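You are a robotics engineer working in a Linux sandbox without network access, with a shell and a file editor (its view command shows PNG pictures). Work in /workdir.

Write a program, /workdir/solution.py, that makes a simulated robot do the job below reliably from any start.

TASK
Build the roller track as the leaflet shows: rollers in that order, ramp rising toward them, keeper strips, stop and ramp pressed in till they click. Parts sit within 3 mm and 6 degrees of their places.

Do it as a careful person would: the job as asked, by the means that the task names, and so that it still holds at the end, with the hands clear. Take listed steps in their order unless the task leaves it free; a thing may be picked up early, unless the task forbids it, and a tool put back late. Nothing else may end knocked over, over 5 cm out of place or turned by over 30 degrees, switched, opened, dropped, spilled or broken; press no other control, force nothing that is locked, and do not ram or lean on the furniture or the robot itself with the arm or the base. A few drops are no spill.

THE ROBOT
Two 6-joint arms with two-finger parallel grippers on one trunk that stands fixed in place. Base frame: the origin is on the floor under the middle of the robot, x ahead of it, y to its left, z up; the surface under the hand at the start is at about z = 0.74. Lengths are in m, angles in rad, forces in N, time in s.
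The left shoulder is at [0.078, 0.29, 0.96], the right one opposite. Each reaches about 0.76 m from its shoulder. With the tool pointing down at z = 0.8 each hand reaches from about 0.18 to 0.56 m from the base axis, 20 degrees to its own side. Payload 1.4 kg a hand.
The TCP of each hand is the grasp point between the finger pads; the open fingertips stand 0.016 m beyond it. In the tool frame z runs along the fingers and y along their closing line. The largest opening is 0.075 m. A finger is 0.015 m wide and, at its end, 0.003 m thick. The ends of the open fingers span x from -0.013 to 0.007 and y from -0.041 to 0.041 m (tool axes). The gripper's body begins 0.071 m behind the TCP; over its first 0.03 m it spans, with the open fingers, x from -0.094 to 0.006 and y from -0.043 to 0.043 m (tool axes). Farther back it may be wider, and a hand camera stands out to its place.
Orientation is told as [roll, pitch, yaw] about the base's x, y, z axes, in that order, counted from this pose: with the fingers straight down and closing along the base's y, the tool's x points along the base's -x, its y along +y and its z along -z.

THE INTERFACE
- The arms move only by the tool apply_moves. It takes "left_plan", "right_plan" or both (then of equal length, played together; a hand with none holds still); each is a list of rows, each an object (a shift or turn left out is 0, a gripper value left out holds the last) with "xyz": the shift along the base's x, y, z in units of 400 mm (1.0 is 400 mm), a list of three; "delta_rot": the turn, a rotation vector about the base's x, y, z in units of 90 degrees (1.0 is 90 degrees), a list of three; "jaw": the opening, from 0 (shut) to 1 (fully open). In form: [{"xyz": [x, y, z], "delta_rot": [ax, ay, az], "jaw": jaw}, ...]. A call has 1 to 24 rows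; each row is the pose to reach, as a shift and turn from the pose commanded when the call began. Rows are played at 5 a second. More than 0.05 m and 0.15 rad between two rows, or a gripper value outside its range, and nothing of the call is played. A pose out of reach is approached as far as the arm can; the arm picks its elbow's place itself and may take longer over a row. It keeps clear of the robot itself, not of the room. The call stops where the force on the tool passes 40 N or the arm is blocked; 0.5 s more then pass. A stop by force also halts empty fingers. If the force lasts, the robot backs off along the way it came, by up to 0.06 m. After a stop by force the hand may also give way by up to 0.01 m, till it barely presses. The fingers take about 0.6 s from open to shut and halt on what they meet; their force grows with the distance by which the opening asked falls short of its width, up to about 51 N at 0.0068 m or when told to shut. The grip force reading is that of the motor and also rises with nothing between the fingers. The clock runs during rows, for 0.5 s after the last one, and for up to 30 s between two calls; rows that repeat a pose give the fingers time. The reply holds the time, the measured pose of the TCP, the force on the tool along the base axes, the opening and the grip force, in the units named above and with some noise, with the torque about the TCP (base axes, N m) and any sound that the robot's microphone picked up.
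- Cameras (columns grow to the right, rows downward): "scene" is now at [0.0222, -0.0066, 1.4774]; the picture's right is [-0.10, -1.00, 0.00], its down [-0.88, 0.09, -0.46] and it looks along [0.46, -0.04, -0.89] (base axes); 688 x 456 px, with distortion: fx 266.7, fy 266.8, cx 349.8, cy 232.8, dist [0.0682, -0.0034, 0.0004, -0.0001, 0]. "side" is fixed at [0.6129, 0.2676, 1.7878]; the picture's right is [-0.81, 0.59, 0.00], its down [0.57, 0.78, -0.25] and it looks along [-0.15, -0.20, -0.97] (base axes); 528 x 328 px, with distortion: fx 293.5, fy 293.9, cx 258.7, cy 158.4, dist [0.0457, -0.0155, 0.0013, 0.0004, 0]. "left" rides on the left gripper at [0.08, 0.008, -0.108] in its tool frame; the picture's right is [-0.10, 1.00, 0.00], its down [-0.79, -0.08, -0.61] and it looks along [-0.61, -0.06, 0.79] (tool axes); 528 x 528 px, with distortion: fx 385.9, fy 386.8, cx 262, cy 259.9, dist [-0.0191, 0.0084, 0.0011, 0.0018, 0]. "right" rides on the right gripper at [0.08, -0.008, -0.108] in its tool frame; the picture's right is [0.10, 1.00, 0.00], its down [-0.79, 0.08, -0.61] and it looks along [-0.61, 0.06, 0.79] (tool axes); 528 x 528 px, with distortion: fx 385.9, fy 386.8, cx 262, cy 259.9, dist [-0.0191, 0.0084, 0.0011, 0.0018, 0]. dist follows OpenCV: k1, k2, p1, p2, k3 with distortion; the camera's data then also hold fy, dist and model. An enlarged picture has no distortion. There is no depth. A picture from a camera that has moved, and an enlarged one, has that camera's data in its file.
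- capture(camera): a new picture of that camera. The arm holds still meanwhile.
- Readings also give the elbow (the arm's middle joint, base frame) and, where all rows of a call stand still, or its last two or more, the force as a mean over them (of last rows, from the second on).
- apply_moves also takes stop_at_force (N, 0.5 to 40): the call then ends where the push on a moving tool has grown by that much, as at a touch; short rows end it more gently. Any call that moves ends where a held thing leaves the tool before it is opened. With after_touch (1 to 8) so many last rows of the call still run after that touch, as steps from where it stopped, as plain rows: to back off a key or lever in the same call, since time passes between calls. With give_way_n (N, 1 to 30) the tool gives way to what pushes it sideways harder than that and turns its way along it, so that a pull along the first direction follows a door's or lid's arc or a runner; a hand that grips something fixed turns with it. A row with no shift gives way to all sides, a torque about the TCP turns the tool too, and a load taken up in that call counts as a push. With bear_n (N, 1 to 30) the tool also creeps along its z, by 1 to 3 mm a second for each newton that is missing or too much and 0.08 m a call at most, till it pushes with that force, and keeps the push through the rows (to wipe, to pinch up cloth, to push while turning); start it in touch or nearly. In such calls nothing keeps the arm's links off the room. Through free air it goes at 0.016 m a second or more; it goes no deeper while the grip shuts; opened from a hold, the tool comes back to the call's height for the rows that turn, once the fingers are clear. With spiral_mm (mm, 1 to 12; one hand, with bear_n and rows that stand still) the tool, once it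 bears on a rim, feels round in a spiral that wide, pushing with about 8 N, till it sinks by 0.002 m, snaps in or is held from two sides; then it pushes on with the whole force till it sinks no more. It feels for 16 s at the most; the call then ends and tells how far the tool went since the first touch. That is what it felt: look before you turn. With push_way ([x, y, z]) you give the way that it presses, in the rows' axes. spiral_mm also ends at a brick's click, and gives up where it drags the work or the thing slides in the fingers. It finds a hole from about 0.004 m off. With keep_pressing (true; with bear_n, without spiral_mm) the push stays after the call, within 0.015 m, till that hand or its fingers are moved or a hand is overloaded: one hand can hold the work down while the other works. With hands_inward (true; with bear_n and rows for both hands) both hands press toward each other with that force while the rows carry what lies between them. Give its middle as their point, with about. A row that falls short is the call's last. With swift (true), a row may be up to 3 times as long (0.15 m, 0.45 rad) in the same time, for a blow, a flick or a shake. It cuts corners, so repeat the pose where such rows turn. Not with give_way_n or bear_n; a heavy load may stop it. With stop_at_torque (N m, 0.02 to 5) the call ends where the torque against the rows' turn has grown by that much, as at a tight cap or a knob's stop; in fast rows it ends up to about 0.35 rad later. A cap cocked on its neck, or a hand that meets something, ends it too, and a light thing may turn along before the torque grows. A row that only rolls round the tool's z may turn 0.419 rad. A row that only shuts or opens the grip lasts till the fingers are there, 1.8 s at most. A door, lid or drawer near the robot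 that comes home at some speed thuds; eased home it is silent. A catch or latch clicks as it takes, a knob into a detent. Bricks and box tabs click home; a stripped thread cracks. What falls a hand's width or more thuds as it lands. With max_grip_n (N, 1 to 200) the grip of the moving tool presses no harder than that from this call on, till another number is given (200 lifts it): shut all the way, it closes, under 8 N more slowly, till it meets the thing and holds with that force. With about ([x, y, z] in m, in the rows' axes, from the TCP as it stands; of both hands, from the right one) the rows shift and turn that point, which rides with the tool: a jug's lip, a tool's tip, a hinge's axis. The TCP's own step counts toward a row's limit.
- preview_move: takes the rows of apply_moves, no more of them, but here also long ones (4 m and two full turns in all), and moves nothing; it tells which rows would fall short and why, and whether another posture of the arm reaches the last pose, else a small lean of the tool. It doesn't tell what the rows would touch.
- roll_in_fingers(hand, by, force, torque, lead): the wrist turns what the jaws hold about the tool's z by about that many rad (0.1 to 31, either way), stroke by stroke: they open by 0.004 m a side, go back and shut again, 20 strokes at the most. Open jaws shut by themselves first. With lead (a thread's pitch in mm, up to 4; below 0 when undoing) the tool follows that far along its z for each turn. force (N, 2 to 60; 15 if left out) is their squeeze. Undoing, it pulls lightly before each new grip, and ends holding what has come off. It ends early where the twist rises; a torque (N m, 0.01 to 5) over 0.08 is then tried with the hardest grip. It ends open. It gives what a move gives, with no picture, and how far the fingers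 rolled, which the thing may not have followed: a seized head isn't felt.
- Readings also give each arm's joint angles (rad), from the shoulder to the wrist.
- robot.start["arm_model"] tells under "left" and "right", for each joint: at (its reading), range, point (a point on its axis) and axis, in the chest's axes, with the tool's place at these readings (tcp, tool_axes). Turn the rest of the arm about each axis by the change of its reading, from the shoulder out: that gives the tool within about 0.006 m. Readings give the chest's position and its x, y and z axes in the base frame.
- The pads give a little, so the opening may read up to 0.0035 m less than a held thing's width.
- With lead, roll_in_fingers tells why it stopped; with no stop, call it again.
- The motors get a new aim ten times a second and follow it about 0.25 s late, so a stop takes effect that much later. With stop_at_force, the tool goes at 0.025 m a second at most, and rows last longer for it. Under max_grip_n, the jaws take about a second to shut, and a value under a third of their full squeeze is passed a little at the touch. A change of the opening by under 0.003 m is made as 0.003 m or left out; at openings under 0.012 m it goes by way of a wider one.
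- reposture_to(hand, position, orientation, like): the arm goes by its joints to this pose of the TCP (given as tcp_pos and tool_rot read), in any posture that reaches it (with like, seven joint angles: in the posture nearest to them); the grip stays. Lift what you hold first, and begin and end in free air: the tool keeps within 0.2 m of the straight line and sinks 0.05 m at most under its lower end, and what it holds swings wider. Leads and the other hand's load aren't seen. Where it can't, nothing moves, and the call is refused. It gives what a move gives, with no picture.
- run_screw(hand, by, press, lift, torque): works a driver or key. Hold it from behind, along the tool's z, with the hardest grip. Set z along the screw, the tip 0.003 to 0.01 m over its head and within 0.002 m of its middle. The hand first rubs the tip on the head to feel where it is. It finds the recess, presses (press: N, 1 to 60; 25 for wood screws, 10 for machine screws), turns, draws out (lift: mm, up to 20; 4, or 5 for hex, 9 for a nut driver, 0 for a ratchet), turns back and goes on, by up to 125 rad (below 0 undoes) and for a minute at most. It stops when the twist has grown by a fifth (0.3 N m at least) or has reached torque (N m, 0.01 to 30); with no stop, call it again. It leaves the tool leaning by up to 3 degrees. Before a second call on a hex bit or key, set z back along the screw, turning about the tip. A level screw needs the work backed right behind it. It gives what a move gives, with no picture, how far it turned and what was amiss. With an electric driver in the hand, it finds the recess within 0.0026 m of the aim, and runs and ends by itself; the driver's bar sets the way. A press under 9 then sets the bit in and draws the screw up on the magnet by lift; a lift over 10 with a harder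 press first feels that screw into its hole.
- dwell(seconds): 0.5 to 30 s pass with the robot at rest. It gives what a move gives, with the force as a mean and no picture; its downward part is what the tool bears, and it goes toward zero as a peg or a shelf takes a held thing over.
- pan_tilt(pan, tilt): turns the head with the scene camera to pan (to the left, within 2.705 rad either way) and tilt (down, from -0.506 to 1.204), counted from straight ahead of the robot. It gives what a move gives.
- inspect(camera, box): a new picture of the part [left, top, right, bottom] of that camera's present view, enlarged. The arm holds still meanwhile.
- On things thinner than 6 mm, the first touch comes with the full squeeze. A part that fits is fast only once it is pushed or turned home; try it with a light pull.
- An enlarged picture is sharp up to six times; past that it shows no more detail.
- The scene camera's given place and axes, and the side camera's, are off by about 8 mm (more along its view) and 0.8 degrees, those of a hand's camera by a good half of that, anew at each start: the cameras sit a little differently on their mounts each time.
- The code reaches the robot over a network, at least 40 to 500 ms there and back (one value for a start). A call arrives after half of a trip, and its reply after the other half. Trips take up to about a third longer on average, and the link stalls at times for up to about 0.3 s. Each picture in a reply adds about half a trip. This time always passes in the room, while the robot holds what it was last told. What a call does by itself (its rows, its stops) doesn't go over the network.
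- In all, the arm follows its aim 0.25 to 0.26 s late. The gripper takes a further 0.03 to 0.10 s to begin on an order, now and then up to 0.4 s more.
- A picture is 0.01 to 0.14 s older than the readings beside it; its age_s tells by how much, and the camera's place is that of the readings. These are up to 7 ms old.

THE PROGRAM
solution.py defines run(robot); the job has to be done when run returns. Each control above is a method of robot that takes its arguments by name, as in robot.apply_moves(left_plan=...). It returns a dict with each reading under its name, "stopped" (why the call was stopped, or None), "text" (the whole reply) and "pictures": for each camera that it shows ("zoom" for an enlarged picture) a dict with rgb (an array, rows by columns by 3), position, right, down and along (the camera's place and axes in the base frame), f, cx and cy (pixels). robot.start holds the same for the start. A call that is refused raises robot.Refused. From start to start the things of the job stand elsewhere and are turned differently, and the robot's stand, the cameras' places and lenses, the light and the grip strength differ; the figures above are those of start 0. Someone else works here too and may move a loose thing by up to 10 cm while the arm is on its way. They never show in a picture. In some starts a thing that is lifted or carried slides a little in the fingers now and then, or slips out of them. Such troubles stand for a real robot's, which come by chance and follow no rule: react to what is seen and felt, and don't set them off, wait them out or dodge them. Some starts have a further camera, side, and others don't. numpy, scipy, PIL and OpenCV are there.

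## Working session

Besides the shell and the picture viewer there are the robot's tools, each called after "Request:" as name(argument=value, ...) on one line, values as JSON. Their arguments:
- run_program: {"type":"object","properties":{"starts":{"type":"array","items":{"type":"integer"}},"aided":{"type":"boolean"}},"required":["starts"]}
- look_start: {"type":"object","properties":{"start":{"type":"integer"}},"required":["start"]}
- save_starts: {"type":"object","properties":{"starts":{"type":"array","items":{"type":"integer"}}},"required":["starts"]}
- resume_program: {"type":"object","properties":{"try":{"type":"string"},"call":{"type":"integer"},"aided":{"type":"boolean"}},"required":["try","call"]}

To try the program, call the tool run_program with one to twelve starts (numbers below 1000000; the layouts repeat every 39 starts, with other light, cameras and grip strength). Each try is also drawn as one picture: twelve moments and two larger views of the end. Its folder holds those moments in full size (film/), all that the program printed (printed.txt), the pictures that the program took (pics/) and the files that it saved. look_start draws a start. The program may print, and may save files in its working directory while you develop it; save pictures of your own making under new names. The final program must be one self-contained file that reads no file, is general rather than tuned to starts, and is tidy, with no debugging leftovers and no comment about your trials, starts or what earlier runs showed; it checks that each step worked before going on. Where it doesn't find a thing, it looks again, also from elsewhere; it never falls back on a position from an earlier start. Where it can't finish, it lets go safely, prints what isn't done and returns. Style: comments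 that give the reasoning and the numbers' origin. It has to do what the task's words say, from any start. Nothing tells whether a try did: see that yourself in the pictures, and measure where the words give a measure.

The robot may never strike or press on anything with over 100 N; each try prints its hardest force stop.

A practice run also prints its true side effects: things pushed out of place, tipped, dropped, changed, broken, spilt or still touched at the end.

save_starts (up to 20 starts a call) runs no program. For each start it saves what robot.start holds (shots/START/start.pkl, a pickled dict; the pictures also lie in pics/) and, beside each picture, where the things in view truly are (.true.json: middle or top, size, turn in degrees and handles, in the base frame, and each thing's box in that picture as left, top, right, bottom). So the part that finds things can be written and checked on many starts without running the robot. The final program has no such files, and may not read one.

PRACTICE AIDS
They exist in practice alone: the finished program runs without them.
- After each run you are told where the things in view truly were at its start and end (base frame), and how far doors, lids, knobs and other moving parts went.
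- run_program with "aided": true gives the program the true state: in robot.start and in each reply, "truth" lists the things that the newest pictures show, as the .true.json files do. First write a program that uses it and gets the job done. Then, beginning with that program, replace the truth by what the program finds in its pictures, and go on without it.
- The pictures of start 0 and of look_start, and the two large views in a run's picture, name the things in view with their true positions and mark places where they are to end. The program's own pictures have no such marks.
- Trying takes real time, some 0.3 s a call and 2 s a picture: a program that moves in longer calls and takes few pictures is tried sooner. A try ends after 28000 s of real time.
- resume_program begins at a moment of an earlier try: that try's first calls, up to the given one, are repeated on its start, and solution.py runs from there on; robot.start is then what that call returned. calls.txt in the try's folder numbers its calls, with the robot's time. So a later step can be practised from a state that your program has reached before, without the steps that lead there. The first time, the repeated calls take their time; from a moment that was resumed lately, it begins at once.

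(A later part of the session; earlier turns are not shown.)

```bash
cd /workdir; cat src/62_grasps.py src/65_plan.py
```

```text
# ---------------------------------------------------------------- ways to hold a part

X, Y = np.eye(3)[:2]


def tool_on(point, closing, approach, tilt=0, depth=0):
    """A tool pose whose fingers lie over a point and end `depth` beyond it (mm), tilted about the closing line."""
    approach = rot(closing * tilt * DEG) @ approach
    return pose(np.c_[np.cross(closing, approach), closing, approach], (point + depth * approach) * MM - TIP * approach)


def grasp(held, width, cost, at=None, span=None):
    """held: the tool's pose in the part's frame, with the part flat to the pads and `width` mm wide.
    A grasp from askew begins `at` another pose, where the part spans more. cost: how poor a hold it is."""
    return held, width * MM, cost, held if at is None else at, (span or width) * MM


class Grasps:
    """A table of grasps, each also with the hand turned half round, and on each of the part's twins."""

    def __init__(self, kind, rows):
        table = [(twin @ held @ flip, width, cost, twin @ at @ flip, span)
                 for held, width, cost, at, span in rows for flip in EITHER_WAY
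                 if PALM.gap(apply(inv(held @ flip), kind.skin[::8])).min() > 0.006 for twin in kind.twins]
        keys = np.round([np.r_[row[3][:3].ravel(), row[1]] for row in table], 5) + 0.0
        table = [table[i] for i in np.unique(keys, axis=0, return_index=True)[1]]
        self.held, self.width, self.cost, self.at, self.span = [np.array(column) for column in zip(*table)]
        self.square = np.abs(self.at - self.held).max((1, 2)) < 0.03


def roller_grasps():
    """By its end faces, above the hubs. That centres it in the one direction in which it fits tightly."""
    for above, cost in ((9.5, 0), (11.5, 0.6)):
        yield grasp(tool_on(above * UP, Y, -UP), 40, cost)


def standing_strip_grasps():
    """Across the head, at the places that come to lie between two rollers."""
    for x in (0, 52, -52):
        for tilt in range(-30, 31, 10):
            for depth, lean in ((8.5, 0), (6, 0), (6, 10), (6, 20)):
                point, R = np.array([x, 0, 38 - depth]), rot_x(lean * DEG)
                cost = (tilt / 30) ** 2 + abs(x) / 100 + (8.5 - depth) / 3 + lean / 5
                yield grasp(tool_on(point, Y, -UP, tilt), 13.2, cost, tool_on(point, R @ Y, R @ -UP, tilt), 13.2 + lean / 8)


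def lying_strip_grasps():
    """From the head's top to the web's edge, or to the step under the head.

    Many strips lie beyond the reach of an upright hand. Fingertips that end at different heights
    lean the hand; and a tilted hand that comes from askew turns the strip toward the robot.
    """
    ways = [(0, web, head, (web + 2) / 2 * (web > -2) + (head + 1) / 4 * (head > -1))
            for web, head in ((-3, -3), (-1.5, -1.5), (-1.2, -5), (0.3, -5), (-1.2, 1.5), (-1, 4), (0.3, 0.3))]
    ways += [(30, 3, 3 - 8 * np.tan(lean * DEG), 4 + lean / 10) for lean in (15, 25, 33, 40)]
    for x in range(-80, 81, 20):
        for tilt in (0, -15, 15, -30, 30, 45, -45):
            for z, low, top, cost in ways:
                # A tilted fingertip ends in a corner, 6 mm from its middle.
                tip = np.array([x, (low + top) / 2 + 6 * np.sin(abs(tilt) * DEG), (38 + z) / 2])
                closing = unit([0, top - low, 38 - z])
                axes = np.array([closing, np.cross(closing, -X)])
                for askew in (0, 15, 28)[:3 if abs(tilt) >= 30 and top > 0 and z == 0 else 1]:
                    R = rot_y(-askew * np.sign(tilt) * DEG)
                    yield grasp(tool_on(tip, *axes, tilt), 38 - z, cost + (tilt / 30) ** 2 + (x / 70) ** 2 + askew / 3,
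                                tool_on(tip, *axes @ R.T, tilt),
                                (38 - z) / np.cos(askew * DEG) + 24 * np.tan(askew * DEG))


def stop_grasps():
    for tilt in range(0, 181, 15):
        for z in (50, 60):
            yield grasp(tool_on(z * UP, Y, -UP, tilt, 7), 50, 0.3 + (z - 50) / 30)
        if tilt >= 90:
            yield grasp(tool_on(12 * UP, Y, -UP, tilt, 7), 43.2, 0.8)
    for tilt in range(0, 91, 15):
        yield grasp(tool_on(56 * UP, X, -UP, tilt, 7), 20.8, 0)


def ramp_grasps():
    for tilt in range(-180, 180, 15):
        for point, cost in (((0, 0, 18), 0), ((-3, 0, 29), 0.4), ((0, 0, 10), 0.4)):
            yield grasp(tool_on(np.array(point), Y, -UP, tilt, 6), 43.2, cost)
        for z, cost in ((18, 0), (26, 0.4)):
            yield grasp(tool_on(z * UP, X, -UP, tilt, 5), 29.2, cost)


GRASPS = {kind.shape: Grasps(kind, rows) for kind, rows in (
    (ROLLERS["white"], roller_grasps()), (KEEPER, [*standing_strip_grasps(), *lying_strip_grasps()]),
    (CARTON_STOP, stop_grasps()), (ENTRY_RAMP, ramp_grasps()))}


class Fitting:
    """How a part goes into its seat (mm). rim: the height over the seat at which it can first catch;
    drop: where it is let go; deep: from this height on it finds its way alone; outward: its aim's
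    shift off the channel's middle; top: where it is pressed."""

    def __init__(self, rim, drop, deep, search, outward=0.0, top=None):
        self.rim, self.drop, self.deep, self.outward, self.top = rim * MM, drop * MM, deep * MM, outward * MM, top
        self.search = np.array([*search, 0]) * MM


FITS = {ROLLER: Fitting(14, 0, 2.5, (1, 0.5)), STRIP: Fitting(29, 5, 13, (1, 0.5), 0.9, 39),
        STOP: Fitting(29, 4, 12, (0.7, 0.4), top=71), RAMP: Fitting(29, 10, 14, (0.7, 0.4), top=40.5)}


# ---------------------------------------------------------------- planning

NEVER = 1000.0
TIP_COSTS = np.array([NEVER, 8, 3, 1.2, 0.5, 0.1, 0])  # by the number of MARGINS kept
BODY_COSTS = np.array([NEVER, NEVER, 8, 4, 1.5, 0.4, 0])
SPARE = 0.008  # the fingers open this much wider than the part
HAND_HULL = make_gripper(FULL_GAP).hull


def carried(T, P):
    """The points P (n, 3), or a set for each pose, moved by each of the poses T."""
    return P @ T[:, :3, :3].transpose(0, 2, 1) + T[:, None, :3, 3]


def reach_costs(arm, T, gap):
    leeway = arm.leeway(T, np.minimum(gap, FULL_GAP))
    slant = np.arccos(np.clip(-T[..., 2, 2], -1, 1))
    costs = np.where(leeway > 0.06, 3 * np.clip(1 - leeway / 0.3, 0, 1) ** 2 + slant ** 2, NEVER)
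    for bad in arm.shunned:
        costs += 3 * (np.linalg.norm((T - bad) * [0.08, 0.08, 0.08, 1], axis=(-2, -1)) < 0.03)
    return costs


def over_mat(T, width):
    """Which of the tool poses keep the hand off the mat."""
    fingers = ONE_FINGER.hull + np.multiply.outer(width / 2, Y)[:, None]
    P = np.concatenate([fingers, fingers * [1, -1, 1], np.broadcast_to(PALM.hull, (len(T),) + PALM.hull.shape)], 1)
    return (carried(T, P)[..., 2] + np.where(P[..., 2] > -0.012, 1.5, -5) * MM).min(1) > TABLE


def hand_costs(arm, terrain, T, width, spare=SPARE):
    """What it costs the arm to stand at the poses T and to open and shut there."""
    costs = reach_costs(arm, T, width + spare) + NEVER * ~over_mat(T, width + spare)
    tip = np.tile(FINGER_POINTS[:, 2] > -0.012, 2)
    for step in ("body", "open", "shut"):
        i = np.flatnonzero(costs < NEVER)
        room = terrain.room(carried(T[i], BODY_POINTS if step == "body" else finger_points(width[i] + spare * (step == "open"))))
        cost = BODY_COSTS[room] if step == "body" else np.where(tip, TIP_COSTS[room], BODY_COSTS[room]) / 2
        costs[i] += cost.max(1, initial=0) + NEVER * (cost >= NEVER / 2).any(1)
    return costs


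FIELD_LOW, FIELD_STEP = np.array([-0.125, -0.09, -0.23]), 0.003


@cache
def hand_field(gap_mm):
    """Distances from a hand, in a grid round it."""
    free = np.ones((88, 61, 93), bool)
    free[tuple(np.round((make_gripper(gap_mm * MM).skin(0.003) - FIELD_LOW) / FIELD_STEP).astype(int).T)] = False
    return (distance_transform_edt(free) * FIELD_STEP).astype(np.float32)


@cache
def taking_hands(shape):
    """The grasps by which a part can be taken from the other hand, and for each the points of the
    taking hand and of its way in."""
    g = GRASPS[shape]
    takers = np.flatnonzero(g.square & (g.width < 0.02 if shape is STRIP else True))
    P = np.concatenate([finger_points(g.width[takers] + k * SPARE)[:, k::9] for k in (0, 2)], 1)
    P = np.concatenate([P, P[:, P[0, :, 2] > 0] - 0.03 * UP, np.broadcast_to(BODY_POINTS[::4], (len(P),) + BODY_POINTS[::4].shape)], 1)
    return takers, carried(g.at[takers], P).astype(np.float32)


@cache
def meeting_costs(shape, held, width):
    """What each of those grasps costs while the first hand holds the part. held: that tool pose, flattened."""
    field, back = hand_field(round((width + SPARE) / MM)), inv(np.reshape(held, (4, 4)))
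    at = taking_hands(shape)[1] @ (back[:3, :3].T / FIELD_STEP).astype(np.float32)
    at = (at + ((back[:3, 3] - FIELD_LOW) / FIELD_STEP + 0.5).astype(np.float32)).astype(np.int32)
    room = field.ravel()[np.ravel_multi_index(np.moveaxis(at, -1, 0), field.shape, mode="clip")].min(1)
    return np.where(room > 0.008, 2 * np.clip(1 - room / 0.025, 0, 1), NEVER)


def meeting_places(kind):
    """Poses in which one hand can offer a part to the other, well above the bench."""
    tips = [(pitch, roll) for pitch in (0, -22, 22) for roll in (-45, 45, -20, 20, -70, 70)] + [(0, 0)]
    for x, yaws in ((0.32, (0, 25, -25, 70, -70)), (0.39, (0, 45, -45, 90))):
        for yaw in yaws:
            for pitch, roll in tips:
                for spin in range(0, 360, 180 if kind is KEEPER else 90):
                    R = rot_z(yaw * DEG) @ rot_y(pitch * DEG) @ rot_x(roll * DEG) @ rot_z(spin * DEG)
                    yield pose(R, [x, 0, TABLE + 0.12 + 0.07 * abs(np.sin(pitch * DEG))] - R @ kind.middle)


def trailed(kind, T, spot, pull):
    """The poses through which a part at T goes when pulled at a spot. A strip's far end follows like a trailer."""
    poses = []
    tail = apply(T, [-0.095 * np.sign((spot - T[:3, 3]) @ T[:3, 0]), 0, 0.013])
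    for step in np.linspace(0, 1, 7)[1:]:
        there = spot + step * pull
        turn = wrap(heading(tail - there) - heading(tail - spot)) if kind is KEEPER else 0.0
        poses.append(shift(*there) @ pose(rot_z(turn)) @ shift(*-spot) @ T)
    return np.array(poses)


class Dragging:
    """Plans how to pull a part, with the shut fingertips pressed on it, to where a hand can take it."""

    PULLS = [length * rot_z(a)[0] for length in (0.025, 0.045, 0.07, 0.1) for a in np.arange(16) * np.pi / 8]

    def __init__(self, bench, part):
        self.bench, self.part, self.grasps = bench, part, GRASPS[part.shape]
        self.rest, g = bench.terrain(part), self.grasps
        # The grasps that keep clear of the mat do so wherever the part is pulled.
        usable = np.flatnonzero(over_mat(part.T @ g.at, g.span + SPARE))
        self.usable = usable[np.argsort(g.cost[usable])][::1 + len(usable) // 400]
        self.good = self.usable[g.cost[self.usable] < g.cost[self.usable].min() + 4]

    def spots(self, T):
        """Where the part can be pressed on: a strip near its ends, the others in the middle."""
        kind, top = self.part.kind, raise_to(np.zeros(GRID, np.float32), self.part.shape, T)
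        spots = apply(T, [(-0.085, 0, 0.013), (0.085, 0, 0.013)] if kind is KEEPER else [kind.middle])
        return np.c_[spots[:, :2], top[cell(spots)]]

    def pulls(self, T, spot):
        """The pulls that run into nothing, each with the pose after it. The part may come off what it lies on."""
        skin = self.part.kind.skin[::4]
        rubbing, on_mat = (self.rest.room(apply(T, skin)) < 3).sum(), self.bench.mat[cell(apply(T, skin))].mean()
        for pull in self.PULLS:
            poses = trailed(self.part.kind, T, spot, pull)
            P = carried(poses, skin)
            if (self.rest.room(P) < 3).sum(1).max() <= rubbing and self.bench.mat[cell(P[-1])].mean() >= min(on_mat, 0.9):
                yield pull, poses[-1]

    def lack(self, T):
        """How far the good grasps are from being within reach; it shows the way when one pull isn't enough."""
        return min(np.maximum(0.25 - arm.leeway(T @ self.grasps.at[self.good], self.grasps.span[self.good]), 0).min() for arm in self.bench.arms)

    def taking_cost(self, T):
        g, i = self.grasps, self.usable
        return min((g.cost[i] + hand_costs(arm, self.rest, T @ g.at[i], g.span[i])).min() for arm in self.bench.arms)

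    def hands(self, spot):
        """For each arm that can put its fingertips on the spot: its best tool poses, and their costs."""
        tips = finger_points(0.0)
        for arm in self.bench.arms:
            away = heading(spot - arm.shoulder[:3, 3])
            turns = [rot_z(away + side * DEG) @ rot_y(-lean * DEG) @ rot_z(spin * DEG) @ DOWN
                     for lean in (0, 20, 30, 40, 48, -20, -35, -48) for side in (0, 25, -25, 60, -60) for spin in range(0, 360, 30)]
            tools = np.array([pose(R, spot - R @ tips[(tips @ R[2]).argmin()]) for R in turns])
            costs = self.hand_costs(arm, tools)
            best = np.argsort(costs)[:min(24, (costs < NEVER).sum())]
            if len(best):
                yield arm, tools[best], costs[best]

    def hand_costs(self, arm, tools):
        return hand_costs(arm, self.rest, shift(0, 0, 0.004) @ tools, np.zeros(len(tools)), 0)

    def ways(self, T):
        """All that a hand can do with the part at T: its cost, and arm, tool pose, pull and the part's pose after it."""
        for spot in self.spots(T):
            hands = list(self.hands(spot))
            for pull, end in self.pulls(T, spot) if hands else ():
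                costs = [(own + self.hand_costs(arm, shift(*pull) @ tools), arm, tools) for arm, tools, own in hands]
                cost, arm, tools = min(costs, key=lambda c: c[0].min())
                # Going back to where it has lain before leads nowhere.
                again = any(far < 0.015 and turn < 5 * DEG for far, turn in (apart(end, was) for was in self.part.trail))
                if cost.min() < NEVER:
                    yield 2 + 0.4 * cost.min() + 10 * norm(pull) + 20 * again, (arm, tools[cost.argmin()], pull, end)

    def best(self):
        """The first of the pulls, four at most, that end with the part easiest to take."""
        starts, best = [(0.0, self.part.T, None)], (NEVER, None)
        for depth in range(4):
            ends = [(spent + cost, way[3], first or way) for spent, T, first in starts for cost, way in self.ways(T)]
            ends.sort(key=lambda end: end[0] + 30 * self.lack(end[1]))
            for spent, T, first in ends[:20] + ends[20::1 + len(ends) // 25]:
                best = min(best, (spent + self.taking_cost(T), first), key=lambda b: b[0])
            note(" drag depth", depth, len(ends), "%.1f" % best[0])
            if best[0] < 14 + 8 * depth:
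                break
            starts = []
            for end in ends:
                if len(starts) < 5 and all(np.dot(apart(end[1], other[1]), (1, 0.1)) > 0.04 + 0.02 * depth for other in starts):
                    starts.append(end)
        if best[1] is None:
            raise Trouble(f"no hand reaches the {self.part.kind.name}")
        return best[1]


def goal_costs(arm, terrain, T, width):
    """From an upright hand the camera sees best whether a part lies over its place."""
    return hand_costs(arm, terrain, T, width, SPARE / 2) + 8 * (1 + T[:, 2, 2])


def rough_costs(bench, kind, parts, seats):
    """What it costs to bring each of the parts to each of the seats, with no other part in the way."""
    g, terrain = GRASPS[kind.shape], bench.terrain(*bench.parts)
    goals = [bench.channel.T @ moved(seat, FITS[kind.shape].drop * UP) for seat in seats]
    takes = np.array([[hand_costs(arm, terrain, p.T @ g.at, g.span) + g.cost + 1 for arm in bench.arms] for p in parts])
    puts = np.array([[np.min([goal_costs(arm, terrain, T @ twin @ g.held, g.width) for twin in kind.twins], axis=0)
                      for arm in bench.arms] for T in goals])
    straight = (takes[:, None] + puts).min((2, 3))
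    passed = (takes.min(2)[:, None] + puts.min(2)[:, ::-1]).min(2) + (NEVER if kind.round else 8)
    there = [[p.lies_at(bench.channel.T @ seat) for seat in seats] for p in parts]
    return np.where(there, 0.0, np.minimum(np.minimum(straight, passed), 30.0))


class Plan:
    """The cheapest ways to get a part to one of its goals: straight, by setting it down and taking
    it anew, or from hand to hand. A stop on the way is (what, the part's pose there, cost)."""

    def __init__(self, bench, part, seat):
        self.bench, self.arms, self.part, self.seat = bench, bench.arms, part, seat
        self.grasps, self.terrain = GRASPS[part.shape], bench.terrain(part)
        goal = bench.channel.T @ moved(seat, FITS[part.shape].drop * UP)
        self.stops = [("goal", goal @ twin, 0.0) for twin in part.kind.twins]
        self.takers = self.onward = None

    def widen(self):
        """Takes in the stops on the way, for up to two changes of grip."""
        g, kind = self.grasps, self.part.kind
        self.stops += [("rest", T, 5.0) for T in self.bench.resting_places(self.part, self.terrain)]
        if not kind.round:
            self.stops += [("air", T, 5.0) for T in meeting_places(kind)]
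        self.takers = i = taking_hands(self.part.shape)[0]
        # For each arm, stop and taking grasp: the cost from there on.
        self.onward = np.full((2, len(self.stops), len(i)), NEVER)
        there = [self.stop_costs(k, g.held[i], g.width[i]) for k in (0, 1)]
        for _ in range(2):
            self.onward = np.array([c + g.cost[i] + self.to_go(k, g.held[i], g.width[i], c).min(0) for k, c in enumerate(there)])

    def stop_costs(self, k, held, widths):
        """What it costs arm k to stand at each stop, with each of these grasps."""
        arm, rows = self.arms[k], []
        for what, T, cost in self.stops:
            tools = T @ held
            if what == "air":
                wrist = carried(tools, -WRIST_TO_TCP[None])[:, 0] - apply(T, self.part.kind.middle)
                low = carried(tools, HAND_HULL)[..., 2].min(1) < TABLE + 0.07
                rows.append(cost / 2 + reach_costs(arm, tools, widths + 3 * SPARE) + NEVER * (low | (wrist[:, 1] * SIDE[arm.hand] < 0.02)))
            elif what == "rest":
                rows.append(cost / 2 + hand_costs(arm, self.terrain, tools, widths, SPARE / 2))
            else:
                rows.append(goal_costs(arm, self.terrain, tools, widths))
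        return np.array(rows)

    def to_go(self, k, held, widths, there=None):
        """For each stop and each of these grasps of arm k, the cost of all that remains if that stop is next."""
        total = self.stop_costs(k, held, widths) if there is None else there.copy()
        if self.stops[-1][0] == "air":
            meet = np.array([meeting_costs(self.part.shape, tuple(T.ravel()), w) for T, w in zip(held, widths)])
        for s, (what, _, _) in enumerate(self.stops):
            if what == "rest":
                total[s] += self.onward[:, s].min()
            elif what == "air":
                good = self.onward[1 - k, s] < NEVER
                total[s] += (meet[:, good] + self.onward[1 - k, s, good]).min(1, initial=NEVER)
        return total

    def first_step(self):
        """From where the part lies: the cost of the whole way, the arm that takes it, and the grasp."""
        g, best = self.grasps, (NEVER, None, None)
        for k, arm in enumerate(self.arms):
            costs = hand_costs(arm, self.terrain, self.part.T @ g.at, g.span) + g.cost
            i = np.argsort(costs)[:min((costs < NEVER).sum(), 250)]
            if len(i):
                costs = costs[i] + self.to_go(k, g.held[i], g.width[i]).min(0)
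                best = min(best, (costs.min(), arm, i[costs.argmin()]), key=lambda b: b[0])
        if best[0] > 6 and self.onward is None:  # a stop on the way costs that much at least
            self.widen()
            return self.first_step()
        return best

    def next_stop(self, arm):
        """For the part as the arm now holds it: what comes next (None: nothing will do), the part's pose
        there, and the other hand's grasp."""
        k, held = self.arms.index(arm), inv(arm.grip)
        total = self.to_go(k, held[None], np.array([arm.width]))[:, 0]
        if total.min() > 8 and self.onward is None:
            self.widen()
            return self.next_stop(arm)
        what, T, _ = self.stops[total.argmin()]
        note("next", what, "cost %.1f" % total.min(), np.round(T[:3, 3], 3))
        if total.min() >= NEVER or what != "air":
            return what if total.min() < NEVER else None, T, None
        costs = meeting_costs(self.part.shape, tuple(held.ravel()), arm.width) + self.onward[1 - k, total.argmin()]
        return what, T, self.takers[costs.argmin()]
```

```bash
cd /workdir; cat src/70_bench.py src/75_sight.py
```

```text
# ---------------------------------------------------------------- the bench as the robot knows it

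# In the order of the search: strips may lie on other things, and the dark ramp is what is left over.
PARTS = sorted((kind for kind, _ in PLACES), key=lambda kind: kind is not KEEPER)


def tool_turn(yaw, out=0.0, lean=0.0):
    """Tool orientation by its yaw, its tilt away from the camera's side and its lean, in degrees."""
    return rot_z(yaw * DEG) @ rot_y(-out * DEG) @ rot_x(lean * DEG) @ DOWN


class Bench:
    def __init__(self, robot):
        self.link = Link(robot)
        self.arms = [Arm(self.link, hand) for hand in HANDS]
        self.tall = np.zeros(GRID, np.float32)
        self.fixtures, self.parts = [], []
        self.eye = self.area = self.mat = None  # the scene camera's pose; the free mat in its view and on the grid

    @property
    def things(self):
        """All that lies on the bench."""
        return self.fixtures + [p for p in self.parts if all(p is not arm.held for arm in self.arms)]

    @property
    def channel(self):
        return self.fixtures[0]

    @property
    def seated(self):
        return [p for p in self.parts if p.seat is not None]

    @property
    def assembly(self):
        """The channel's shape with the parts that sit in it; they hide most of its own edges."""
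        return compound([Thing(TRACK, np.eye(4))] + [Thing(p.kind, p.seat) for p in self.seated])

    def sitting(self, seat):
        return next((p for p in self.seated if apart(p.seat, seat)[0] < 0.01), None)

    def missing(self, parts):
        kinds = list(PARTS)
        for part in parts:
            kinds.remove(part.kind)
        return kinds

    def move_channel(self, T):
        self.channel.T = T
        for part in self.seated:
            part.T = T @ part.seat

    def other(self, arm):
        return self.arms[1 - self.arms.index(arm)]

    def terrain(self, *without):
        return Terrain(self.tall, [t for t in self.things if t not in without])

    def terrain_with(self, arm):
        """The terrain for the other hand, when this one holds a part in the middle."""
        hand = Thing(TRACK, arm.T)
        hand.shape = make_gripper(arm.gap)
        return Terrain(self.tall, self.things + [hand, arm.held])

    def resting_places(self, part, terrain):
        """Where a part can be set down on its way: a roller in a free notch, others on free mat."""
        others = [t for t in self.things if t is not part]
        if part.kind.round:
            return [T @ twin for T in cradles([self.channel]) for twin in SPINS
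                    if all(norm(t.middle - T[:3, 3]) > 0.03 for t in others if t.kind.round)]
        if part.kind is KEEPER:
            return []
        free = (terrain.maps[..., 0] < TABLE) & self.mat
        room = cv2.distanceTransform(free.astype(np.uint8), cv2.DIST_L2, 3)
        rows, cols = np.indices(GRID)
        places = []
        for x, y in ((0.33, 0.45), (0.33, 0.2), (0.3, 0), (0.33, -0.2), (0.33, -0.45)):
            r, c = cell(np.array([x, y]))
            merit = np.minimum(room, 70) - 0.25 * np.hypot(rows - r, cols - c)
            r, c = np.unravel_index(merit.argmax(), GRID)
            if room[r, c] > 40:
                places += [pose(rot_z(yaw), [VIEW_X[1] - r * MM, VIEW_Y[1] - c * MM, TABLE]) @ rest
                           for yaw in np.arange(0, 360, 45) * DEG for rest in part.kind.rests[:2]]
        return places

    def park(self, arm):
        """Out of the scene camera's view and of the other arm's way."""
        side = SIDE[arm.hand]
        goal = pose(tool_turn(45 * side), [0.2, 0.52 * side, 1.0])
        if apart(arm.T, goal)[0] > 0.03:
            arm.travel(goal, self.terrain(), 0.03)
        if arm.adrift and not arm.held:
            with suppress(Trouble):  # the next approach finds the aim too, only less well
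                arm.regain_aim()

    def overview(self):
        """The bench from above: the scene camera's whole view, and seven enlarged parts of it."""
        for arm in self.arms:
            self.park(arm)
        whole = self.link.picture("scene")
        pictures = [whole]
        half = 0.31 * whole.f[0] * np.array([1, whole.size[1] / whole.size[0]])
        for x, y in [(0.29, y) for y in (0.47, 0.16, -0.16, -0.47)] + [(0.63, y) for y in (0.38, 0, -0.38)]:
            u = np.clip(whole.pixels(np.array([x, y, TABLE])), half + 1, whole.size - half - 1)
            pictures.append(self.link.enlarged("scene", np.r_[u - half, u + half]))
        return top_view(pictures)

    def survey(self):
        """The first look. The head stays as it is afterward, so that all overviews agree."""
        for tilt in (1.0, 0.88, 1.12):
            self.link.call("pan_tilt", pan=0.0, tilt=tilt)
            view = self.overview()
            self.area, cards = bench_area(view)
            self.fixtures = find_fixtures(view, self.area)
            note("survey", np.round([t.score for t in self.fixtures], 2))
            if len(self.fixtures) == 5:
                break
        if not self.fixtures or self.channel.kind is not TRACK:
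            raise Trouble("the channel isn't to be seen")
        self.eye, self.mat = view.at, on_grid(view, self.area) > 0
        self.parts = find_parts(view, self.area, PARTS, self.fixtures)
        note(" parts", [(p.kind.name[:3], round(float(p.score), 2)) for p in self.parts])
        keep("view", view, items=[(t.kind.name, t.T) for t in self.things])
        self.tall = tall_things(view, self.area, cards, self.things)

    def review(self, search=True):
        """Finds channel and parts anew, and checks the seated ones. Tells whether the channel had moved."""
        view = self.overview()
        view.at = self.eye
        cards = bench_area(view)[1]
        T = find_channel_again(view, self.area, self.assembly, self.channel.T, self.fixtures[1:])
        if T is None:
            raise Trouble("the channel isn't to be seen")
        shifted = apart(T, self.channel.T)[0] > 0.003 or apart(T, self.channel.T)[1] > 0.8 * DEG
        if shifted:
            self.move_channel(T)
        for part in self.seated:
            part.score = find_as_before(view, part, self.things)
            if part.score < 0.15 and not part.fast:
                part.seat = None
        sure = self.seated + [arm.held for arm in self.arms if arm.held]
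        loose = [p for p in self.parts if p not in sure]
        self.parts = sure + find_parts(view, self.area, self.missing(sure), self.fixtures + self.seated, loose)
        note(" review", [(p.kind.name[:3] + "*" * (p.seat is not None) + "+" * (p not in loose + sure), round(float(p.score), 2)) for p in self.parts])
        keep("view", view, items=[(t.kind.name, t.T) for t in self.things])
        self.tall = tall_things(view, self.area, cards, self.things)
        if search and self.missing(self.parts):
            self.search()
            self.tall = tall_things(view, self.area, cards, self.things)
        return shifted

    def search(self):
        """Looks for the missing parts from near by, with the hands' cameras."""
        for arm in self.arms:
            for x, y, out in [(x, y, out) for x, out in ((0.26, 0), (0.42, 0), (0.6, 20)) for y in (0.45, 0.15)]:
                T = view_pose(arm, tool_turn(0, out), np.array([x, y * SIDE[arm.hand], TABLE]), 0.37, (262, 110))
                if arm.held or not self.missing(self.parts) or arm.leeway(T) < 0.08:
                    continue
                arm.travel(T, self.terrain(), 0.03)
                view = top_view([arm.look(rows=200)])  # the fingers show below that row
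                area = self.area & cv2.erode(view.rgb.any(2).astype(np.uint8), disc(9))
                found = find_parts(view, area, self.missing(self.parts), self.things)
                note(" search", arm.hand, x, y, [(p.kind.name[:3], round(float(p.score), 2)) for p in found])
                keep("search", view, items=[(t.kind.name, t.T) for t in found])
                self.parts += [p for p in found if p.score > 0.35]
            self.park(arm)

    def sight_poses(self, arm):
        """Views of the fixtures, with the wrist in all the ways that the work will need."""
        side = SIDE[arm.hand]
        ends = [apply(self.channel.T, [x, 0, 0.02]) for x in (-0.15, 0.15)]
        end, middle = max(ends, key=lambda p: p[1] * side), self.channel.middle
        rack, holder = [max((t.middle for t in self.fixtures if t.kind is kind), key=lambda p: p[1] * side, default=end)
                        for kind in (ROLLER_RACK, STRIP_HOLDER)]
        for point, yaw, out, lean, distance in (
                (end, -20, 0, 0, 0.36), (end, 0, 20, 0, 0.27), (end, 40, 0, -15, 0.28), (rack, 80, 0, 0, 0.27),
                (rack, 0, -10, 15, 0.28), (end, -50, -15, 0, 0.29), (end, -90, 0, 0, 0.25), (holder, -90, 0, 25, 0.26),
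                (middle, -80, 25, 10, 0.26), (middle, -40, 10, -20, 0.27), (middle, -10, 30, 0, 0.25),
                (end, 0, -10, 0, 0.25)):
            yield view_pose(arm, tool_turn(yaw * side, out, lean * side), point, distance)

    def calibrate(self):
        """Tells whether both hands saw enough."""
        calibration = Calibration(self.arms, self.fixtures)
        terrain, seen = self.terrain(), []
        for arm in self.arms:
            for gap in (0.02, FULL_GAP):
                arm.fingers(gap)
                calibration.see_fingers(arm)
            seen.append(0)
            for T in self.sight_poses(arm):
                T = moved(T, UP * max(0.0, terrain.shortfall(apply(T, hand_points(FULL_GAP))) + 0.055))
                if arm.leeway(T) > 0.08:
                    with suppress(Trouble):  # one view less does no harm
                        arm.travel(T, terrain, 0.055)
                        arm.settle(T, tries=1)
                        seen[-1] += calibration.see_fixtures(arm, self.parts) > 0
            self.park(arm)
        return min(seen) >= 6


# ---------------------------------------------------------------- close looks with a hand's camera

def other_stances(part):
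    """The other ways to lie that would cover about the same patch of mat."""
    kind, T = part.kind, part.T
    level = T[:3, np.argmin(np.abs(T[2, :3]))]
    frame = pose(rot_z(heading(level)), part.middle)
    P = apply(inv(frame) @ T, part.shape.hull)
    found = [T]
    for rest in kind.rests:
        for quarter in range(4):
            R = pose(rot_z(quarter * np.pi / 2)) @ rest
            S = frame @ shift(*(P.min(0) + P.max(0))[:2] / 2, P[:, 2].min()) @ R
            alike = np.abs(np.ptp(apply(R, part.shape.hull), axis=0) - np.ptp(P, axis=0))[:2].max() < 0.013
            if alike and all(apart(S, other @ twin)[1] > 30 * DEG for other in found for twin in kind.twins):
                found.append(S)
    return [] if kind.round else found[1:]


class Sight:
    """A picture of a hand's camera, and what can be measured in it."""

    def __init__(self, bench, arm):
        self.bench, self.arm, self.pic = bench, arm, arm.look()
        self.tool = arm.T
        other = bench.other(arm)
        self.hands = [own_hand(arm), (make_gripper(other.gap), inv(self.pic.at) @ other.T, 3 * MM)]

    def hiders(self, *without):
        things = self.bench.things + [self.arm.held] * (self.arm.held is not None)
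        return self.hands + hiders_in(self.pic, [t for t in things if t not in without])

    def spill(self, part, T):
        """The share of the part's colour round it that it leaves unexplained; that shows up a fit on the wrong edges."""
        paint = part.kind.paints[0]
        if paint in ("white", "black"):  # too much else has these
            return 0.0
        own, others = np.zeros((2, *self.pic.rgb.shape[:2]), np.uint8)
        for t in self.bench.things:
            if t is not part and paint in t.kind.paints:
                silhouette(self.pic, t.shape, t.T, others)
        far = cv2.distanceTransform(1 - silhouette(self.pic, part.shape, T, own), cv2.DIST_L2, 3)
        far = far[self.pic.paint(paint) & (cv2.dilate(others, disc(13)) == 0) & (far < 25)]
        return (far > 3.5).sum() / max(len(far), 1)  # px; blur spreads colour that far

    def fit(self, part, T, spread):
        """The part's pose near T, and how well that explains the picture."""
        pic, hiders, best = self.pic, self.hiders(part), (T, -1.0)
        for xi in search(pic, part.shape, inv(pic.at) @ T, spread, hiders, 4):
            fit = refine(pic, part.shape, inv(pic.at) @ T, spread, xi, hiders)
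            # From near by the edges tell more than the colour, which the hand's shadow changes.
            score = fit.share * (0.3 + 0.7 * painted(pic, part.kind, fit.T, hiders)[0]) - 0.002 * fit.strain
            score = score * min(1.0, fit.seen / 150) - self.spill(part, pic.at @ fit.T)
            best = max(best, (pic.at @ fit.T, score), key=lambda f: f[1])
        return best

    def near(self, part, T, shifts, turns):
        """A fit whose leeway is given in mm and degrees; for a strip along it, across it and upward."""
        axes = rot_z(heading(T[:3, 0])) if part.kind is KEEPER else np.eye(3)
        return self.fit(part, T, play(part.kind, T, np.multiply(shifts, MM), np.multiply(turns, DEG), axes))

    def loose(self, part):
        """Sets a lying part's pose right; tells whether it was found."""
        # Each fit with the lead that it needs over the plainest one.
        fits = [(self.near(part, T, (3, 3, 0.9), (1.5, 1.5, 3)), 0.04 * (T is not part.T))
                for T in [part.T] + other_stances(part)]
        if part.kind is KEEPER:  # slid along its length, it matches all but its ends
            fits.append((self.near(part, part.T, (25, 2, 0.9), (1.5, 0.7, 1.5)), 0.04))
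        if max(score for (_, score), _ in fits) < 0.7:
            fits.append((self.near(part, part.T, (7, 7, 6), (8, 8, 8)), 0.1))
        (T, score), _ = max(fits, key=lambda f: f[0][1] - f[1])
        if part.kind is KEEPER and abs(T[2, 2]) < 0.5:  # its roll shows poorly, so the plain one is preferred
            roll = np.arcsin(KEEPER.rests[1][2, 2]) - np.arcsin(T[2, 2])
            flat = T @ pose(None, part.kind.middle) @ pose(rot_x(-roll * np.sign(T[2, 1]))) @ pose(None, -part.kind.middle)
            fits.append((self.near(part, flat, (3, 3, 0.9), (0.3, 0.7, 1.5)), -0.08))
            (T, score), _ = max(fits, key=lambda f: f[0][1] - f[1])
        note(" loose", part.kind.name, np.round([f[0][1] for f in fits], 2), mmdeg(T @ inv(part.T) @ pose(None, part.middle))[3:], np.round((apply(T, part.kind.middle) - part.middle) * 1e3, 1), "up %.1f" % (np.arcsin(T[2, 2]) / DEG))
        keep("loose", self.pic, self.arm, items=[(part.kind.name, T)])
        if score > 0.4:
            part.T = T
        return score > 0.4

    def sits(self, part, seat):
        """Whether a part lies in its seat, the right way round; it may still stand a little proud."""
        there = Thing(part.kind, self.bench.channel.T @ (shift(*seat[:3, 3]) if part.kind.round else seat))
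        fits = [self.near(part, T, (1.2, 1.2, 1), (1, 1, 0.7)) for T in [there.T] + other_stances(there)]
        note(" sits", part.kind.name, np.round([f[1] for f in fits], 2), mmdeg(inv(there.T) @ fits[0][0]))
        keep("sits", self.pic, self.arm, items=[(part.kind.name, fits[0][0])])
        return there.lies_at(fits[0][0]) and fits[0][1] > max(0.45, max(score for _, score in fits) - 0.06)

    def offered(self, part):
        """The same for a part in the other hand. Its distance is better known from the arms than from the picture."""
        T, score = self.fit(part, part.T, play(part.kind, part.T, [0.002, 0.002, 0.0005], 1.5 * DEG, self.tool[:3, :3]))
        note(" offered %.2f" % score, mmdeg(pose(self.tool[:3, :3].T) @ shift(*-part.middle) @ T @ inv(part.T) @ pose(self.tool[:3, :3], part.middle)))
        keep("offered", self.pic, self.arm, items=[(part.kind.name, T)])
        if score > 0.3:
            part.T = T
        return score > 0.3

    def in_fingers(self, grip, shifts, turns, roll):
        """A fit of the held part whose leeway is given in mm and degrees, in the tool's axes."""
        part, T, pivot = self.arm.held, self.tool @ grip, apply(self.tool, [0, 0, 0.01])
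        spread = play(part.kind, T, np.multiply(shifts, MM), np.multiply(turns, DEG), self.tool[:3, :3], pivot)
        return self.fit(part, T, np.c_[spread, play(part.kind, T, 0, roll * DEG, T[:3, :3], pivot)[:, 3]])

    def held(self):
        """Measures how the part sits in the fingers. It can slide and swing between the pads; only a strip
        can also roll out of their plane."""
        arm, part, pad = self.arm, self.arm.held, shift(0, 0, 0.01)
        slid = arm.grip @ inv(arm.meant)
        grips = [pose(rot_y(log_rot(slid[:3, :3])[1]), slid[:3, 3] * [1, 0, 1]) @ arm.meant]
        roll = 4 * (part.kind is KEEPER and abs(grips[0][1, 1]) < 0.7)  # held by its edges
        if part.kind is KEEPER and not roll and arm.gap > arm.width - 0.0005:  # flat, the pads would give 1 mm
            head = shift(0, 0, 0.035)
            grips, roll = [grips[0] @ head @ pose(rot_x(a * DEG)) @ inv(head) for a in (-10, 10)], 3
        # Each guess with its leeway, and the lead that it needs over the plainest one.
        guesses = [(grip, shifts, turns, lead) for shifts, turns, lead in (((1.5, 0.15, 1), (0.2, 2, 0.2), 0), ((8, 0.2, 4), (0.3, 10, 0.3), 0.04))
                   for grip in grips]
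        guesses += [(pad @ pose(rot_y(a * DEG)) @ inv(pad) @ grips[0], (3, 0.2, 3), (0.3, 4, 0.3), 0.06)
                    for a in (-10, 10, -20, 20) if part.kind is CARTON_STOP]
        T, score = None, 0.3
        for grip, shifts, turns, lead in guesses + [(arm.grip, (4, 2, 4), (10, 8, 8), 0.08)]:
            if lead < 0.05 or score < 0.65:
                seen, merit = self.in_fingers(grip, shifts, turns, roll)
                if merit - lead > score:
                    T, score = seen, merit - lead
        note(" held", "%.2f" % score, "gap %.1f" % (arm.gap * 1e3), T is not None and mmdeg(inv(pad) @ inv(self.tool) @ T @ inv(arm.grip) @ pad))
        keep("held", self.pic, self.arm, items=[(part.kind.name, T if T is not None else self.tool @ arm.grip)])
        if T is not None:
            arm.grip = inv(self.tool) @ T
        part.T = self.tool @ arm.grip
        return T is not None

    def channel(self, seat):
        """Where a seat in the channel lies as this arm sees it, or None; the channel's pose follows."""
        channel = self.bench.channel
        T = channel.T
        spread = play(TRACK, T, [0.002, 0.002, 0.001], np.array([0.3, 0.3, 0.5]) * DEG, pivot=(T @ seat)[:3, 3])
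        fit = fit_shape(self.pic, self.bench.assembly, inv(self.pic.at) @ T, spread, self.hiders(channel, *self.bench.seated))
        T, score = self.pic.at @ fit.T, fit.share - 0.002 * fit.strain
        note(" channel", "%.2f" % score, mmdeg(inv(channel.T @ shift(*seat[:3, 3])) @ T @ shift(*seat[:3, 3])))
        LOG[-1].setdefault("items", []).append(("channel", T))
        if score < 0.5:
            return None
        R, p = rot_z(heading(T[:3, 0])), (T @ seat)[:3, 3]
        self.bench.move_channel(pose(R, [*(p - R @ seat[:3, 3])[:2], TABLE]))
        return T @ seat
```

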